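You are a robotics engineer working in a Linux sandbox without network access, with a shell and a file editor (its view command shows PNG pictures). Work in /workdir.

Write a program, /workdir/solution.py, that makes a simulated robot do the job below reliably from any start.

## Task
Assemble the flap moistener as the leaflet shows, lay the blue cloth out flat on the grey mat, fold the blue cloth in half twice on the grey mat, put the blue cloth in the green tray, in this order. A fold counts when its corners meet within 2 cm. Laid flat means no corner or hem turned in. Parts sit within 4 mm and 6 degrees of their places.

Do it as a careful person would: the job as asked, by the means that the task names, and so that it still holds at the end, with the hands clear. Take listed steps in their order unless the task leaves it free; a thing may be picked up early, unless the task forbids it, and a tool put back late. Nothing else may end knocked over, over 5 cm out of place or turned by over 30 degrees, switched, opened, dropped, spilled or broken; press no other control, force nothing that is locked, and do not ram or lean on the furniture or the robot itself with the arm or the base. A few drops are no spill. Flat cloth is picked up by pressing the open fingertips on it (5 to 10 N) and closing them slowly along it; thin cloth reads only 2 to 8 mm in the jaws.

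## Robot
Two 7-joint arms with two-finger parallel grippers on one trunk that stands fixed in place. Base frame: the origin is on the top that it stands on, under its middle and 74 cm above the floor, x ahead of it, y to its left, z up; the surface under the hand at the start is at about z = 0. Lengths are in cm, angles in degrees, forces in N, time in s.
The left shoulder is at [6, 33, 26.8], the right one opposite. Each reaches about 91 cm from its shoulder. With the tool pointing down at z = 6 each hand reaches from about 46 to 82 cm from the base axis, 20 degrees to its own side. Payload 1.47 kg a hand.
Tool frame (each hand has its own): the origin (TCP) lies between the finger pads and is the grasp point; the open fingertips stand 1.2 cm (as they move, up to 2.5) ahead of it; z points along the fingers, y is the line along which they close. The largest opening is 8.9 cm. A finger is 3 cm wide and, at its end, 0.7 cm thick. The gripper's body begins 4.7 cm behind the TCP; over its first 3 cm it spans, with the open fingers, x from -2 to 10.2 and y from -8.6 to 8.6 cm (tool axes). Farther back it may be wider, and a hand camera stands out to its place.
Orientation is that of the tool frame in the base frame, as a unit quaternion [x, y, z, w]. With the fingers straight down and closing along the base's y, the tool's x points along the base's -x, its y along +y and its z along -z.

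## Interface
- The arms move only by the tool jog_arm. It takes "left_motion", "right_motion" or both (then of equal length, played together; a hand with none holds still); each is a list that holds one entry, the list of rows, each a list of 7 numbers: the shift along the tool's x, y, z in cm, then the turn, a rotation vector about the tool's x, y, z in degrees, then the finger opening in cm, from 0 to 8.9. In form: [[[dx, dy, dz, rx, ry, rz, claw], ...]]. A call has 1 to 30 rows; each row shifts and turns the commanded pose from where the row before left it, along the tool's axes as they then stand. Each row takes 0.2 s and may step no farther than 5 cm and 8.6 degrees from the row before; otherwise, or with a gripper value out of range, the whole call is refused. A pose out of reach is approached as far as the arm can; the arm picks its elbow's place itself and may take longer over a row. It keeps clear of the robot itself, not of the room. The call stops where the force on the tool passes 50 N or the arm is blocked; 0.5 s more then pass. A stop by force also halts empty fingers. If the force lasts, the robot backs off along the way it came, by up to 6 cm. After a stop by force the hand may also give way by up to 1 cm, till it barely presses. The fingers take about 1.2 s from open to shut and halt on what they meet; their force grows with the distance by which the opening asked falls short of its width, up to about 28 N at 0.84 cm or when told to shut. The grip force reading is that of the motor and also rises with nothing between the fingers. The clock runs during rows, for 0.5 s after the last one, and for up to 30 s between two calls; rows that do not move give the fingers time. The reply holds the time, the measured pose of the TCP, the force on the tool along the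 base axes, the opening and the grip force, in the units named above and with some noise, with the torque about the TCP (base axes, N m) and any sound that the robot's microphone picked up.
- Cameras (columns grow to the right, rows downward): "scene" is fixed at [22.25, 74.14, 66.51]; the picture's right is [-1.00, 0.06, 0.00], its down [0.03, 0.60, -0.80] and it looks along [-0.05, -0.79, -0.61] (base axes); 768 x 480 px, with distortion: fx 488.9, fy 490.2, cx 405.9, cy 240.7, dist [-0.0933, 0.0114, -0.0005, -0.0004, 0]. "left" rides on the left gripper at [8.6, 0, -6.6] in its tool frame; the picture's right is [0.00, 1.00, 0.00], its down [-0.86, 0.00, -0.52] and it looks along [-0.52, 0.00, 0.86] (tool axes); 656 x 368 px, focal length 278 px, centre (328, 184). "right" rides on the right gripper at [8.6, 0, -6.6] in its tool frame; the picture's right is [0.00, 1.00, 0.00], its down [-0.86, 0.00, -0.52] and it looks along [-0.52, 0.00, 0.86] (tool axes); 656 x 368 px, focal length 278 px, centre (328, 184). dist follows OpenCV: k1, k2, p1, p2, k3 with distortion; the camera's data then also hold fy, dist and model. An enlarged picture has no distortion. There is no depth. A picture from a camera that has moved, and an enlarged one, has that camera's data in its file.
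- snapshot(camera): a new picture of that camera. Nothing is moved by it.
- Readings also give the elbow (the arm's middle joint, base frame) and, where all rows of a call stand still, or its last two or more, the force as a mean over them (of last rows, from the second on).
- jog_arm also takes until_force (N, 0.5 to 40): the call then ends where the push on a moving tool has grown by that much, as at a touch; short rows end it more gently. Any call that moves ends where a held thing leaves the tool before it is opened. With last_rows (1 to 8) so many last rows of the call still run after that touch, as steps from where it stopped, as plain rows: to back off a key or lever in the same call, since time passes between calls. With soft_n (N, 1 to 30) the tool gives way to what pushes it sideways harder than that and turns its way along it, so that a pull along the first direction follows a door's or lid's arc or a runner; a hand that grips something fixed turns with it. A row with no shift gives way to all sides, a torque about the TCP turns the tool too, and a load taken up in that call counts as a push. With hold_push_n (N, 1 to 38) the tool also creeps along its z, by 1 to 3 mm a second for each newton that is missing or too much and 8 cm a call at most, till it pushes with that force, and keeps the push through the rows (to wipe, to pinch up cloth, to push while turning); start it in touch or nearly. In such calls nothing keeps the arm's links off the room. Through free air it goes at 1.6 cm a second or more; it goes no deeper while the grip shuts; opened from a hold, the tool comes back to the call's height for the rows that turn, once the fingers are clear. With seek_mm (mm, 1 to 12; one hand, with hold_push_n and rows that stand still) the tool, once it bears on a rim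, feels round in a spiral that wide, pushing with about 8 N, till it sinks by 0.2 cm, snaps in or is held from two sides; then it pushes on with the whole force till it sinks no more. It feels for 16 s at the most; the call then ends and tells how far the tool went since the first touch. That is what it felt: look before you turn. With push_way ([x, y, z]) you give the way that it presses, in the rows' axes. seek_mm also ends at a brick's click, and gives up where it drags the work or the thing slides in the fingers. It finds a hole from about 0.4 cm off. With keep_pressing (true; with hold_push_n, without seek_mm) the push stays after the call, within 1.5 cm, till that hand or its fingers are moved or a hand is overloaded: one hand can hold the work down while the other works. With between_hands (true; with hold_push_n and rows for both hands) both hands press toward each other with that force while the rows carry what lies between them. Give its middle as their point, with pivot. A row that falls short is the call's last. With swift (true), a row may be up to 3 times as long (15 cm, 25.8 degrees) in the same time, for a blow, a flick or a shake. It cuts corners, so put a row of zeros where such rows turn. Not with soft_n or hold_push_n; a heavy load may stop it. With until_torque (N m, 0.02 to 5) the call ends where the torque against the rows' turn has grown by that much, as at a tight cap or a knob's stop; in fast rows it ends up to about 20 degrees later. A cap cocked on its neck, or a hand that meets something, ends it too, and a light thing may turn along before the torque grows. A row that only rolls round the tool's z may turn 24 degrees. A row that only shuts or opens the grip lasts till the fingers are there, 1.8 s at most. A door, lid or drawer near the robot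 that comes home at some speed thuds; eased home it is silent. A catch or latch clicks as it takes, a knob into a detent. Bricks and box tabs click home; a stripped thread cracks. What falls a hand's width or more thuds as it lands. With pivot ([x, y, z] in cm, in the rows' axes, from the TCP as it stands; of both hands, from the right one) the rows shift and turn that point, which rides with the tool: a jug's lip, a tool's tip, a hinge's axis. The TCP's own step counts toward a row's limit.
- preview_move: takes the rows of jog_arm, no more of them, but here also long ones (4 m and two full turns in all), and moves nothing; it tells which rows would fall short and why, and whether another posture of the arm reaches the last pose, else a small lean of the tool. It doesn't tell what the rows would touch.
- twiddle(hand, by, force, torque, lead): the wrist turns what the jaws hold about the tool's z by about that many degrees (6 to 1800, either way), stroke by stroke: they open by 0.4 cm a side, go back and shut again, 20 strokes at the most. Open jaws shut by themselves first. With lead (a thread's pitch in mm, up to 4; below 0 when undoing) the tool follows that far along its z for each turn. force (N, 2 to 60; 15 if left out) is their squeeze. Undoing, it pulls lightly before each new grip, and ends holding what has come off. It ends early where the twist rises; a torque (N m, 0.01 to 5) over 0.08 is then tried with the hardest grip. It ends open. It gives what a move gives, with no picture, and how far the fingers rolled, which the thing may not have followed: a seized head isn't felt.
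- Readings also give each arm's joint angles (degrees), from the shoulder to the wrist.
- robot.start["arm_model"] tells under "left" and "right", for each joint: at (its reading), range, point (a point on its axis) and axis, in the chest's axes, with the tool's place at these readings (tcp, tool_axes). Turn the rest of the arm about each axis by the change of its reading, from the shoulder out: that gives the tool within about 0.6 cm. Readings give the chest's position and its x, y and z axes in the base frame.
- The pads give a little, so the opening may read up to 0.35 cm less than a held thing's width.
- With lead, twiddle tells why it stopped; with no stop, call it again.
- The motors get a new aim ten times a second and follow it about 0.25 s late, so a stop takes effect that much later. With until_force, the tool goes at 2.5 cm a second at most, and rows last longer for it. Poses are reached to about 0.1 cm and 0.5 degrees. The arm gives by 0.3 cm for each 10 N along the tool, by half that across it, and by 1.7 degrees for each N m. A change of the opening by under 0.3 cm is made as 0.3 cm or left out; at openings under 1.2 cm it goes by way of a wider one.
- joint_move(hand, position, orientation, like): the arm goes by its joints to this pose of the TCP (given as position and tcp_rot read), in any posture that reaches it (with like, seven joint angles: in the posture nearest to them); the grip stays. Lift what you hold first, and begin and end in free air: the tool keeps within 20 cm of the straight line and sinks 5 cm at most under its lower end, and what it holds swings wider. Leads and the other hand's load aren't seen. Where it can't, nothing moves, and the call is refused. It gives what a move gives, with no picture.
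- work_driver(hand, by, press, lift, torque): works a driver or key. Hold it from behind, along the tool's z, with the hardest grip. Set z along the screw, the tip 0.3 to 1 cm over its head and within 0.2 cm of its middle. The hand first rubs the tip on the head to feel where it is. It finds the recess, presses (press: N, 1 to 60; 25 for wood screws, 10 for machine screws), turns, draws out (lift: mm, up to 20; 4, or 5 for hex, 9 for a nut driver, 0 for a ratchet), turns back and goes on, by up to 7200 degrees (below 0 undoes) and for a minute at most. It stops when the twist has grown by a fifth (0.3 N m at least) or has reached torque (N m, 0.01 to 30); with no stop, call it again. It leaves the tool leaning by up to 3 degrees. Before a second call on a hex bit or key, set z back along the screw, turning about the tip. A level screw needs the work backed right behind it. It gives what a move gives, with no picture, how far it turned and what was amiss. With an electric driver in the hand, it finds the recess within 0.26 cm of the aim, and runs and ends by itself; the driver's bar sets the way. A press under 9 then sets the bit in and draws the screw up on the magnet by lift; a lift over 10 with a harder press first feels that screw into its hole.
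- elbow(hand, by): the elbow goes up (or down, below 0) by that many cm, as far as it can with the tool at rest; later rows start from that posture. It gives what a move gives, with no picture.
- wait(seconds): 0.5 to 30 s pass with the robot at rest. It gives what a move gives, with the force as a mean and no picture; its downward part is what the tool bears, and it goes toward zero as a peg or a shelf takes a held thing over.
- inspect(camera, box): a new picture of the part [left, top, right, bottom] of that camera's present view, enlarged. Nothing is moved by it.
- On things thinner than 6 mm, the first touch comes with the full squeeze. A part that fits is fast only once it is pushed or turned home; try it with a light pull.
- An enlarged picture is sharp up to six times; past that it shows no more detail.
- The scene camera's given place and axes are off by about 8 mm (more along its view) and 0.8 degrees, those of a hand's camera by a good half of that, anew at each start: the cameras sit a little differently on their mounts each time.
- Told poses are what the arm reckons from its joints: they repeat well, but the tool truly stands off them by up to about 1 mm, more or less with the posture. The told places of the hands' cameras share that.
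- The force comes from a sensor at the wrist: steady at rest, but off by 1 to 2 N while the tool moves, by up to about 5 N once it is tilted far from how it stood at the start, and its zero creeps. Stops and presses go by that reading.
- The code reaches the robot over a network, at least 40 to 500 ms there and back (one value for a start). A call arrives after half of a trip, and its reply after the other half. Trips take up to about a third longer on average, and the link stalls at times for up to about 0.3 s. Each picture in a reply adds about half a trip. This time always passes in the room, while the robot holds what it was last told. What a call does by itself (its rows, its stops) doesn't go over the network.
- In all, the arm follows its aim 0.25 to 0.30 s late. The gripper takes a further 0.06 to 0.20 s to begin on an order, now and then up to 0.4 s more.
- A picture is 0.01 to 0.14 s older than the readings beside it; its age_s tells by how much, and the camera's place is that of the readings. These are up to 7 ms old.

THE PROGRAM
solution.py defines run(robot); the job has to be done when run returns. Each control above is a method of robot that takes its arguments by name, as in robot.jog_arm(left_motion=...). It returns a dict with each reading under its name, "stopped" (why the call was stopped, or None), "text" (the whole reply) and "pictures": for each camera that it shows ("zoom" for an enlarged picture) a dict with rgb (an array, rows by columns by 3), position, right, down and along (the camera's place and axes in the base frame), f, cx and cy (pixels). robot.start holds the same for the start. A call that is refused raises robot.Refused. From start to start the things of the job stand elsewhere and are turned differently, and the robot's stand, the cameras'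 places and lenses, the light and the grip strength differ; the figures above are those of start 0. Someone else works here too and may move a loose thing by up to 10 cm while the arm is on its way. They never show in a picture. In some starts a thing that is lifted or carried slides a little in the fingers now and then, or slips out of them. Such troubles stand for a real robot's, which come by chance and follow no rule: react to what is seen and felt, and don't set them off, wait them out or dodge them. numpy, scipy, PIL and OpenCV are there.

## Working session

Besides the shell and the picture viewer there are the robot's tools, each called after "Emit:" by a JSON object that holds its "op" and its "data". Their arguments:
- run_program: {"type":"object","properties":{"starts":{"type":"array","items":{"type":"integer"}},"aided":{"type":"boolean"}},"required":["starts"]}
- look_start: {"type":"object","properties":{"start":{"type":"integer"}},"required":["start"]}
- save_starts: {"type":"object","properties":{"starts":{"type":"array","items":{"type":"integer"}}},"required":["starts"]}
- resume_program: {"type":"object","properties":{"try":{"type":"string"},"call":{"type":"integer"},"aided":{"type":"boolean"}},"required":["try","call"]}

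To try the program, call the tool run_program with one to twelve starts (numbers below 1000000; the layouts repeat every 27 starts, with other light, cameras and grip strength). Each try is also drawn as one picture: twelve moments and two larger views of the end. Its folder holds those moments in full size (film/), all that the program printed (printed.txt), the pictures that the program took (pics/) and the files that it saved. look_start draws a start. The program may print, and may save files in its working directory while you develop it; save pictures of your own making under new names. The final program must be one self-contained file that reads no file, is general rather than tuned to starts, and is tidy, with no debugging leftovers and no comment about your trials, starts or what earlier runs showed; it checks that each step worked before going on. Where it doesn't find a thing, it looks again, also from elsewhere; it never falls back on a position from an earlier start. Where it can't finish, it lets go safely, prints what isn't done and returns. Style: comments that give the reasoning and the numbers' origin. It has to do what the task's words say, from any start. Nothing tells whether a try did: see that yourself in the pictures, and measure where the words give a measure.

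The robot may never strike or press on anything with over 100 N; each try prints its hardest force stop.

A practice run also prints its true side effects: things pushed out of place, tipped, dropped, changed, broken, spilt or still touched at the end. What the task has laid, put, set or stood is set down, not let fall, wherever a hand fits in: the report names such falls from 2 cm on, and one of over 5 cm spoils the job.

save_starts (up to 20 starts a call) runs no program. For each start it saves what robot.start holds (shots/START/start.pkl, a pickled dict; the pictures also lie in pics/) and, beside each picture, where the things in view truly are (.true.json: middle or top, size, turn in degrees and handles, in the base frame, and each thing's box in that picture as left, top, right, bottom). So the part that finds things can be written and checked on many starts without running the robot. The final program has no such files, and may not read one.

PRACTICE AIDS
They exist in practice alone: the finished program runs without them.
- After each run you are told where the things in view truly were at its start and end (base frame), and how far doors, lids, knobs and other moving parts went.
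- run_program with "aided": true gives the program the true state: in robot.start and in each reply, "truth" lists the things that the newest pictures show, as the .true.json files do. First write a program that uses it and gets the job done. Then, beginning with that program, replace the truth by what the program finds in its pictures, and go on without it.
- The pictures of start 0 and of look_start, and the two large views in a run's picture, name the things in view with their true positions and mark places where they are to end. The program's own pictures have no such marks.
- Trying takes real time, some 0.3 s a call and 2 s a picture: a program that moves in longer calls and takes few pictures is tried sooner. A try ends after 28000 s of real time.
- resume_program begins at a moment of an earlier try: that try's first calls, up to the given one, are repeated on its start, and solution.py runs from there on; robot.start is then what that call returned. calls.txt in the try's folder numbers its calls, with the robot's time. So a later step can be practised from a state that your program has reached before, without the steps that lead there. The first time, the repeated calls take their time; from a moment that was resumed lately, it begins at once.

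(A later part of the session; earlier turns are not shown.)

Emit:
{"op": "run_program", "data": {"starts": [1,2,3,5,9,11,13,14,20,25], "aided": true}}

```text
start 1: the program ran to its end; ended at 464 s after 189 calls; force stops 0; side effects: none; picture: runs/027_start1/film.png
truly, at the start (base frame, cm): moistener foot middle [19.8, -6.2, 0.8], turned -89.0 degrees; blue well middle [42.1, -23.9, 2.6], turned -5.0 degrees; felt wick middle [42.5, -6.4, 0.9], turned 162.0 degrees; white roller middle [27.7, -20.9, 2.2], turned -4.0 degrees; steel collar middle [14.1, -21.6, 0.6], turned -102.0 degrees; blue cloth middle [25.2, 21.4, 2.3], its own corners [[20.6, 22.4, 0.1], [25.5, 10.9, 0.2], [22.1, 20.7, 4.4], [19.8, 28.8, 0.1]], 22% lying open; grey mat top [28.3, 19.0, 0.0], turned -90.0 degrees; green tray top [26.7, -42.4, 0.4], turned -93.0 degrees; roller chock middle [27.9, -20.9, 0.6], turned -94.0 degrees; moistener leaflet middle [62.1, -18.4, 13.3], turned -82.0 degrees; green tray middle [26.7, -42.4, 1.1], turned -93.0 degrees
truly, at the end (base frame, cm): moistener foot middle [19.8, -6.2, 0.8], turned -89.0 degrees; blue well middle [42.1, -23.9, 2.6], turned -5.0 degrees; felt wick middle [42.5, -6.4, 0.9], turned 162.0 degrees; white roller middle [27.7, -20.9, 2.2], turned -4.0 degrees; steel collar middle [14.1, -21.6, 0.6], turned -102.0 degrees; blue cloth middle [40.8, 26.4, 0.1], its own corners [[27.5, 12.0, 1.2], [27.0, 38.9, 0.5], [54.5, 40.6, 0.2], [52.8, 14.7, 0.1]], 98% lying open; grey mat top [28.3, 19.0, 0.0], turned -90.0 degrees; green tray top [26.7, -42.4, 0.4], turned -93.0 degrees; moistener leaflet middle [62.1, -18.4, 13.3], turned -82.0 degrees; roller chock middle [27.9, -20.9, 0.6], turned -94.0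 degrees
EXC Trouble('the cloth does not lie flat')

start 2: the program ran to its end; ended at 423 s after 168 calls; force stops 0; side effects: none; picture: runs/027_start2/film.png
truly, at the start (base frame, cm): moistener foot middle [27.2, -5.6, 0.8], turned -102.0 degrees; blue well middle [13.4, -9.4, 2.6], turned -169.0 degrees; felt wick middle [44.9, -14.4, 0.9], turned 135.0 degrees; white roller middle [22.8, -19.8, 2.2], turned 7.0 degrees; steel collar middle [42.2, -2.9, 0.6], turned 50.0 degrees; blue cloth middle [22.9, 27.0, 2.3], its own corners [[18.5, 28.2, 0.1], [20.4, 15.8, 0.2], [19.0, 28.8, 5.5], [19.7, 36.5, 0.1]], 26% lying open; grey mat top [28.3, 24.0, 0.0], turned -90.0 degrees; green tray top [24.9, -39.0, 0.4], turned -96.0 degrees; moistener leaflet middle [62.9, -13.5, 13.3], turned -86.0 degrees; roller chock middle [23.0, -19.8, 0.6], turned -84.0 degrees; green tray middle [24.9, -39.0, 1.1], turned -96.0 degrees
truly, at the end (base frame, cm): moistener foot middle [27.2, -5.6, 0.8], turned -102.0 degrees; blue well middle [13.4, -9.4, 2.6], turned -169.0 degrees; felt wick middle [44.9, -14.4, 0.9], turned 135.0 degrees; white roller middle [22.8, -19.8, 2.2], turned 7.0 degrees; steel collar middle [42.2, -2.9, 0.6], turned 50.0 degrees; blue cloth middle [27.3, 38.0, 0.7], its own corners [[18.4, 43.8, 0.1], [36.0, 45.4, 0.4], [17.0, 42.2, 0.1], [20.0, 41.4, 0.5]], 33% lying open; grey mat top [28.3, 24.0, 0.0], turned -90.0 degrees; green tray top [24.9, -39.0, 0.4], turned -96.0 degrees; yellow t-shirt middle [28.8, 59.4, 5.2], its own corners (two of the hem, then the upper outer ends) [[38.5, 62.5, 4.9], [38.2, 56.0, 5.5], [31.6, 53.8, 5.0], [31.0, 65.0, 5.0]], the middle of its top edge [38.7, 59.5, 4.7], 28%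 lying open; folded yellow t-shirt middle [30.6, 58.8, 3.0], turned -89.0 degrees; folded yellow t-shirt middle [30.1, 59.2, 1.0], turned -91.0 degrees
flat
EXC Trouble('no hand can take the cloth to the tray')

start 3: the program ran to its end; ended at 492 s after 217 calls; force stops 0; side effects: none; picture: runs/027_start3/film.png
truly, at the start (base frame, cm): moistener foot middle [19.2, -39.1, 0.8], turned 60.0 degrees; blue well middle [33.7, -48.3, 2.6], turned -84.0 degrees; felt wick middle [53.1, -32.0, 0.9], turned -149.0 degrees; white roller middle [38.5, -33.4, 2.2], turned 46.0 degrees; steel collar middle [44.3, -18.9, 0.6], turned -71.0 degrees; blue cloth middle [13.6, -7.1, 2.3], its own corners [[9.0, -9.0, 0.3], [19.6, -15.6, 0.2], [11.3, -12.6, 4.6], [5.7, -2.5, 0.1]], 22% lying open; green tray top [53.7, -55.8, 0.4], turned -43.0 degrees; moistener leaflet middle [61.0, -8.6, 13.3], turned -52.0 degrees; roller chock middle [38.7, -33.3, 0.6], turned -44.0 degrees
truly, at the end (base frame, cm): moistener foot middle [19.2, -39.1, 0.8], turned 60.0 degrees; blue well middle [33.7, -48.3, 2.6], turned -84.0 degrees; felt wick middle [53.1, -32.0, 0.9], turned -149.0 degrees; white roller middle [38.5, -33.4, 2.2], turned 46.0 degrees; steel collar middle [44.3, -18.9, 0.6], turned -71.0 degrees; blue cloth middle [21.5, -13.8, 1.1], its own corners [[29.7, -30.5, 0.1], [24.2, -10.5, 1.4], [11.3, 1.1, 0.5], [19.9, -11.7, 2.3]], 34% lying open; grey mat top [13.6, -9.0, 0.0], turned -45.0 degrees; green tray top [53.7, -55.8, 0.4], turned -43.0 degrees; roller chock middle [38.7, -33.3, 0.6], turned -44.0 degrees; moistener leaflet middle [61.0, -8.6, 13.3], turned -52.0 degrees
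EXC Trouble('the cloth does not lie flat')

start 5: the program ran to its end; ended at 412 s after 185 calls; force stops 0; side effects: none; picture: runs/027_start5/film.png
truly, at the start (base frame, cm): moistener foot middle [26.2, -7.3, 0.8], turned -179.0 degrees; blue well middle [2.9, -14.0, 2.6], turned 49.0 degrees; felt wick middle [38.6, -19.2, 0.9], turned -36.0 degrees; white roller middle [18.2, -21.0, 2.2], turned 0.0 degrees; steel collar middle [40.1, -7.5, 0.6], turned -83.0 degrees; blue cloth middle [28.6, 22.8, 2.3], its own corners [[25.7, 25.3, 0.1], [28.1, 12.7, 0.9], [26.0, 23.3, 5.3], [24.8, 31.8, 0.1]], 22% lying open; grey mat top [28.3, 19.0, 0.0], turned -90.0 degrees; green tray top [28.0, -43.8, 0.4], turned -89.0 degrees; moistener leaflet middle [58.1, -16.3, 13.3], turned -89.0 degrees; roller chock middle [18.3, -21.0, 0.6], turned -91.0 degrees; green tray middle [28.0, -43.8, 1.1], turned -89.0 degrees
truly, at the end (base frame, cm): moistener foot middle [26.2, -7.3, 0.8], turned -179.0 degrees; blue well middle [2.9, -14.0, 2.6], turned 49.0 degrees; felt wick middle [38.6, -19.2, 0.9], turned -36.0 degrees; white roller middle [18.2, -21.0, 2.2], turned 0.0 degrees; steel collar middle [40.1, -7.5, 0.6], turned -83.0 degrees; blue cloth middle [23.6, 11.1, 0.1], its own corners [[10.0, 24.8, 0.1], [36.8, 23.1, 0.1], [36.9, -2.9, 0.1], [11.1, -0.7, 0.1]], 97% lying open; grey mat top [28.3, 19.0, 0.0], turned -90.0 degrees; folded yellow t-shirt middle [30.6, 53.8, 3.0], turned -89.0 degrees; yellow t-shirt middle [28.8, 54.4, 5.2], its own corners (two of the hem, then the upper outer ends) [[38.5, 57.5, 4.9], [38.2, 51.0, 5.5], [31.6, 48.8, 5.0], [31.0, 60.0, 5.0]], the middle of its top edge [38.7, 54.5, 4.7],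 28% lying open; folded yellow t-shirt middle [30.1, 54.2, 1.0], turned -91.0 degrees; moistener leaflet middle [58.1, -16.3, 13.3], turned -89.0 degrees
EXC Trouble('the cloth does not lie flat')

start 9: the program ran to its end; ended at 445 s after 190 calls; force stops 0; side effects: none; picture: runs/027_start9/film.png
truly, at the start (base frame, cm): moistener foot middle [1.0, -16.6, 0.8], turned 169.0 degrees; blue well middle [16.4, -22.5, 2.6], turned -67.0 degrees; felt wick middle [32.6, -27.9, 0.9], turned 74.0 degrees; white roller middle [25.0, -29.2, 2.2], turned 4.0 degrees; steel collar middle [29.9, -12.4, 0.6], turned 167.0 degrees; blue cloth middle [27.0, 17.4, 2.5], its own corners [[22.9, 18.3, 0.6], [26.2, 6.4, 0.2], [21.4, 15.6, 5.4], [22.6, 24.8, 0.1]], 22% lying open; grey mat top [23.3, 14.0, 0.0], turned -90.0 degrees; green tray top [28.3, -47.8, 0.4], turned -84.0 degrees; moistener leaflet middle [56.2, -19.9, 13.3], turned -95.0 degrees; green tray middle [28.3, -47.8, 1.1], turned -84.0 degrees; roller chock middle [25.1, -29.2, 0.6], turned -86.0 degrees
truly, at the end (base frame, cm): moistener foot middle [1.0, -16.6, 0.8], turned 169.0 degrees; blue well middle [16.4, -22.5, 2.6], turned -67.0 degrees; felt wick middle [32.6, -27.9, 0.9], turned 74.0 degrees; white roller middle [25.0, -29.2, 2.2], turned 4.0 degrees; steel collar middle [29.9, -12.4, 0.6], turned 167.0 degrees; blue cloth middle [30.6, 11.3, 0.2], its own corners [[16.6, -2.9, 1.1], [42.8, -0.2, 0.1], [43.8, 25.4, 1.0], [17.2, 24.5, 0.8]], 98% lying open; grey mat top [23.3, 14.0, 0.0], turned -90.0 degrees; green tray top [28.3, -47.8, 0.4], turned -84.0 degrees; moistener leaflet middle [56.2, -19.9, 13.3], turned -95.0 degrees; roller chock middle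 [25.1, -29.2, 0.6], turned -86.0 degrees; green tray middle [28.3, -47.8, 1.1], turned -84.0 degrees
EXC Trouble('the cloth does not lie flat')

start 11: the program ran to its end; ended at 164 s after 65 calls; force stops 0; side effects: blotting cloth is still touched; picture: runs/027_start11/film.png
truly, at the start (base frame, cm): moistener foot middle [23.6, -11.7, 0.8], turned -170.0 degrees; blue well middle [42.4, -24.7, 2.6], turned 147.0 degrees; felt wick middle [7.2, -19.4, 0.9], turned 45.0 degrees; white roller middle [26.8, -24.9, 2.2], turned -5.0 degrees; steel collar middle [38.2, -8.8, 0.6], turned -111.0 degrees; blue cloth middle [24.7, 22.6, 2.1], its own corners [[20.3, 21.7, 0.1], [25.9, 11.3, 0.6], [21.8, 22.0, 4.9], [20.5, 32.9, 0.3]], 27% lying open; grey mat top [28.3, 19.0, 0.0], turned -90.0 degrees; green tray top [31.8, -42.2, 0.4], turned -87.0 degrees; moistener leaflet middle [59.2, -14.8, 13.3], turned -89.0 degrees; roller chock middle [27.0, -24.9, 0.6], turned -96.0 degrees; green tray middle [31.8, -42.2, 1.1], turned -87.0 degrees
truly, at the end (base frame, cm): moistener foot middle [23.6, -11.7, 0.8], turned -170.0 degrees; blue well middle [42.4, -24.7, 2.6], turned 147.0 degrees; felt wick middle [7.2, -19.4, 0.9], turned 45.0 degrees; white roller middle [26.8, -24.9, 2.2], turned -5.0 degrees; steel collar middle [38.2, -8.8, 0.6], turned -111.0 degrees; blue cloth middle [53.3, 32.3, 13.0], its own corners [[47.4, 37.7, 4.9], [53.1, 26.9, 0.2], [49.9, 24.9, 9.8], [53.3, 34.5, 30.1]], 14% lying open; grey mat top [28.3, 19.0, 0.0], turned -90.0 degrees; green tray top [31.8, -42.2, 0.4], turned -87.0 degrees; moistener leaflet middle [59.2, -14.8, 13.3], turned -89.0 degrees; yellow t-shirt middle [28.8, 54.4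, 5.2], its own corners (two of the hem, then the upper outer ends) [[38.5, 57.5, 4.9], [38.2, 51.0, 5.5], [31.6, 48.8, 5.0], [31.0, 60.0, 5.0]], the middle of its top edge [38.7, 54.5, 4.7], 28% lying open; folded yellow t-shirt middle [30.6, 53.8, 3.0], turned -89.0 degrees; folded yellow t-shirt middle [30.1, 54.2, 1.0], turned -91.0 degrees
cloth: stopped in row 16 (right hand): the held thing left the tool
EXC TypeError("'NoneType' object is not subscriptable")

start 13: the program ran to its end; ended at 549 s after 221 calls; force stops 0; side effects: none; picture: runs/027_start13/film.png
truly, at the start (base frame, cm): moistener foot middle [11.2, -6.9, 0.8], turned -97.0 degrees; blue well middle [21.1, -21.2, 2.6], turned -96.0 degrees; felt wick middle [6.6, -19.4, 0.9], turned 94.0 degrees; white roller middle [28.4, -27.7, 2.2], turned -5.0 degrees; steel collar middle [36.2, -7.3, 0.6], turned 14.0 degrees; blue cloth middle [25.8, 22.7, 2.3], its own corners [[21.4, 24.4, 0.4], [24.5, 12.3, 0.2], [22.0, 21.9, 4.5], [22.3, 32.1, 0.1]], 22% lying open; grey mat top [28.3, 19.0, 0.0], turned -90.0 degrees; green tray top [34.4, -45.7, 0.4], turned -90.0 degrees; green tray middle [34.4, -45.7, 1.1], turned -90.0 degrees; roller chock middle [28.6, -27.7, 0.6], turned -96.0 degrees; moistener leaflet middle [63.9, -14.8, 13.3], turned -88.0 degrees
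truly, at the end (base frame, cm): moistener foot middle [11.2, -6.9, 0.8], turned -97.0 degrees; blue well middle [21.1, -21.2, 2.6], turned -96.0 degrees; felt wick middle [6.6, -19.4, 0.9], turned 94.0 degrees; white roller middle [28.4, -27.7, 2.2], turned -5.0 degrees; steel collar middle [36.2, -7.3, 0.6], turned 14.0 degrees; blue cloth middle [39.0, -46.2, 1.6], its own corners [[28.2, -55.9, 0.5], [31.6, -54.3, 0.5], [48.6, -38.3, 0.1], [44.6, -40.7, 3.1]], 33% lying open; grey mat top [28.3, 19.0, 0.0], turned -90.0 degrees; green tray middle [34.4, -45.7, 1.1], turned -90.0 degrees; roller chock middle [28.6, -27.7, 0.6], turned -96.0 degrees; yellow t-shirt middle [28.8, 54.4, 5.2], its own corners (two of the hem, then the upper outer ends) [[38.5, 57.5, 4.9], [38.2, 51.0, 5.5], [31.6, 48.8, 5.0], [31.0, 60.0, 5.0]], the middle of its top edge [38.7, 54.5, 4.7], 28% lying open; folded yellow t-shirt middle [30.6, 53.8, 3.0], turned -89.0 degrees; folded yellow t-shirt middle [30.1, 54.2, 1.0], turned -91.0 degrees
flat
EXC TypeError("'NoneType' object is not subscriptable")

start 14: the program ran to its end; ended at 166 s after 64 calls; force stops 0; side effects: blotting cloth is still touched; picture: runs/027_start14/film.png
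truly, at the start (base frame, cm): moistener foot middle [21.6, -11.6, 0.8], turned 76.0 degrees; blue well middle [9.7, -15.9, 2.6], turned -48.0 degrees; felt wick middle [47.6, -2.2, 0.9], turned 162.0 degrees; white roller middle [35.9, -23.3, 2.2], turned 13.0 degrees; steel collar middle [34.4, -10.2, 0.6], turned -97.0 degrees; blue cloth middle [31.3, 22.1, 2.2], its own corners [[26.9, 23.0, 0.2], [28.1, 11.1, 0.2], [27.2, 22.6, 4.8], [26.1, 30.6, 0.1]], 26% lying open; grey mat top [28.3, 19.0, 0.0], turned -90.0 degrees; green tray top [27.9, -44.0, 0.4], turned -93.0 degrees; moistener leaflet middle [63.8, -21.9, 13.3], turned -92.0 degrees; roller chock middle [36.0, -23.2, 0.6], turned -78.0 degrees; green tray middle [27.9, -44.0, 1.1], turned -93.0 degrees; light switch rocker middle [77.3, -56.0, 45.3], turned to 7.0 degrees (shut -7.0, open 7.0)
truly, at the end (base frame, cm): moistener foot middle [21.6, -11.6, 0.8], turned 76.0 degrees; blue well middle [9.7, -15.9, 2.6], turned -48.0 degrees; felt wick middle [47.6, -2.2, 0.9], turned 162.0 degrees; white roller middle [35.9, -23.3, 2.2], turned 13.0 degrees; steel collar middle [34.4, -10.2, 0.6], turned -97.0 degrees; blue cloth middle [38.3, 15.4, 2.6], its own corners [[34.1, 24.3, 13.4], [52.7, 11.3, 0.3], [40.4, 18.2, 0.1], [21.3, 15.5, 0.1]], 49% lying open; grey mat top [28.3, 19.0, 0.0], turned -90.0 degrees; green tray top [27.9, -44.0, 0.4], turned -93.0 degrees; moistener leaflet middle [63.8, -21.9, 13.3], turned -92.0 degrees; folded yellow t-shirt middle [30.6, 53.8, 3.0], turned -89.0 degrees; yellow t-shirt middle [28.8, 54.4, 5.2], its own corners (two of the hem, then the upper outer ends) [[38.5, 57.5, 4.9], [38.2, 51.0, 5.5], [31.6, 48.8, 5.0], [31.0, 60.0, 5.0]], the middle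 of its top edge [38.7, 54.5, 4.7], 28% lying open; folded yellow t-shirt middle [30.1, 54.2, 1.0], turned -91.0 degrees; roller chock middle [36.0, -23.2, 0.6], turned -78.0 degrees
truly, parts that move: light switch rocker turns from -7 (shut) to 7 (open) degrees: 7 at the start, 7 to 7 on the way, 7 at the end
cloth: stopped in row 5 (right hand): the held thing left the tool
EXC TypeError("'NoneType' object is not subscriptable")

start 20: the program ran to its end; ended at 539 s after 184 calls; force stops 0; side effects: none; picture: runs/027_start20/film.png
truly, at the start (base frame, cm): moistener foot middle [16.2, -2.3, 0.8], turned 66.0 degrees; blue well middle [20.2, -18.7, 2.6], turned -66.0 degrees; felt wick middle [42.0, -7.3, 0.9], turned -39.0 degrees; white roller middle [42.8, -18.8, 2.2], turned 34.0 degrees; steel collar middle [32.2, -4.3, 0.6], turned -10.0 degrees; blue cloth middle [31.3, 26.6, 2.1], its own corners [[28.0, 27.6, 0.1], [31.1, 15.6, 0.2], [28.5, 27.5, 4.7], [28.5, 38.4, 0.2]], 27% lying open; grey mat top [28.3, 24.0, 0.0], turned -90.0 degrees; green tray top [31.8, -38.0, 0.4], turned -89.0 degrees; moistener leaflet middle [59.5, -15.5, 13.3], turned -93.0 degrees; roller chock middle [43.0, -18.7, 0.6], turned -56.0 degrees; green tray middle [31.8, -38.0, 1.1], turned -89.0 degrees
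truly, at the end (base frame, cm): moistener foot middle [16.2, -2.3, 0.8], turned 66.0 degrees; blue well middle [20.2, -18.7, 2.6], turned -66.0 degrees; felt wick middle [42.0, -7.3, 0.9], turned -39.0 degrees; white roller middle [42.8, -18.8, 2.2], turned 34.0 degrees; steel collar middle [32.2, -4.3, 0.6], turned -10.0 degrees; blue cloth middle [31.7, 30.2, 0.2], its own corners [[18.4, 44.2, 1.1], [46.0, 44.1, 0.1], [45.5, 16.2, 0.1], [17.5, 16.4, 0.6]], 100% lying open; grey mat top [28.3, 24.0, 0.0], turned -90.0 degrees; yellow t-shirt middle [28.8, 59.4, 5.2], its own corners (two of the hem, then the upper outer ends) [[38.5, 62.5, 4.9], [38.2, 56.0, 5.5], [31.6, 53.8, 5.0], [31.0, 65.0, 5.0]], the middle of its top edge [38.7, 59.5, 4.7], 28% lying open; folded yellow t-shirt middle [30.6, 58.8, 3.0], turned -89.0 degrees; folded yellow t-shirt middle [30.1, 59.2, 1.0], turned -91.0 degrees
flat
EXC Trouble("the hands cannot reach the cloth's corners")

start 25: the program ran to its end; ended at 175 s after 69 calls; force stops 0; side effects: none; picture: runs/027_start25/film.png
truly, at the start (base frame, cm): moistener foot middle [23.8, -44.1, 0.8], turned 54.0 degrees; blue well middle [31.5, -54.8, 2.6], turned -67.0 degrees; felt wick middle [45.6, -31.4, 0.9], turned -71.0 degrees; white roller middle [37.6, -43.3, 2.2], turned 44.0 degrees; steel collar middle [38.4, -23.3, 0.6], turned 145.0 degrees; blue cloth middle [13.2, -4.5, 2.5], its own corners [[8.8, -6.1, 1.1], [19.1, -13.9, 0.2], [9.7, -8.0, 5.4], [5.7, 4.1, 0.1]], 23% lying open; grey mat top [13.6, -9.0, 0.0], turned -45.0 degrees; green tray top [58.4, -51.5, 0.4], turned -40.0 degrees; moistener leaflet middle [63.9, -9.8, 13.3], turned -47.0 degrees
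truly, at the end (base frame, cm): moistener foot middle [23.8, -44.1, 0.8], turned 54.0 degrees; blue well middle [31.5, -54.8, 2.6], turned -67.0 degrees; felt wick middle [45.6, -31.4, 0.9], turned -71.0 degrees; white roller middle [37.6, -43.3, 2.2], turned 44.0 degrees; steel collar middle [38.4, -23.3, 0.6], turned 145.0 degrees; blue cloth middle [20.2, 19.1, 1.8], its own corners [[20.2, 18.4, 0.1], [23.8, 29.2, 0.1], [23.7, 26.7, 0.3], [18.9, 9.7, 0.1]], 25% lying open; grey mat top [13.6, -9.0, 0.0], turned -45.0 degrees; green tray top [58.4, -51.5, 0.4], turned -40.0 degrees; yellow t-shirt middle [-11.0, 16.4, 5.2], its own corners (two of the hem, then the upper outer ends) [[-6.4, 25.5, 4.9], [-2.0, 20.6, 5.5], [-5.2, 14.4, 5.0], [-13.5, 21.9, 5.0]], the middle of its top edge [-4.1, 23.5, 4.7], 28% lying open; folded yellow t-shirt middle [-9.3, 17.2, 3.0], turned -44.0 degrees; folded yellow t-shirt middle [-10.0, 17.2, 1.0], turned -46.0 degrees; moistener leaflet middle [63.9, -9.8, 13.3], turned -47.0 degrees
cloth: an arm cannot reach its aim
EXC TypeError("'NoneType' object is not subscriptable")
```

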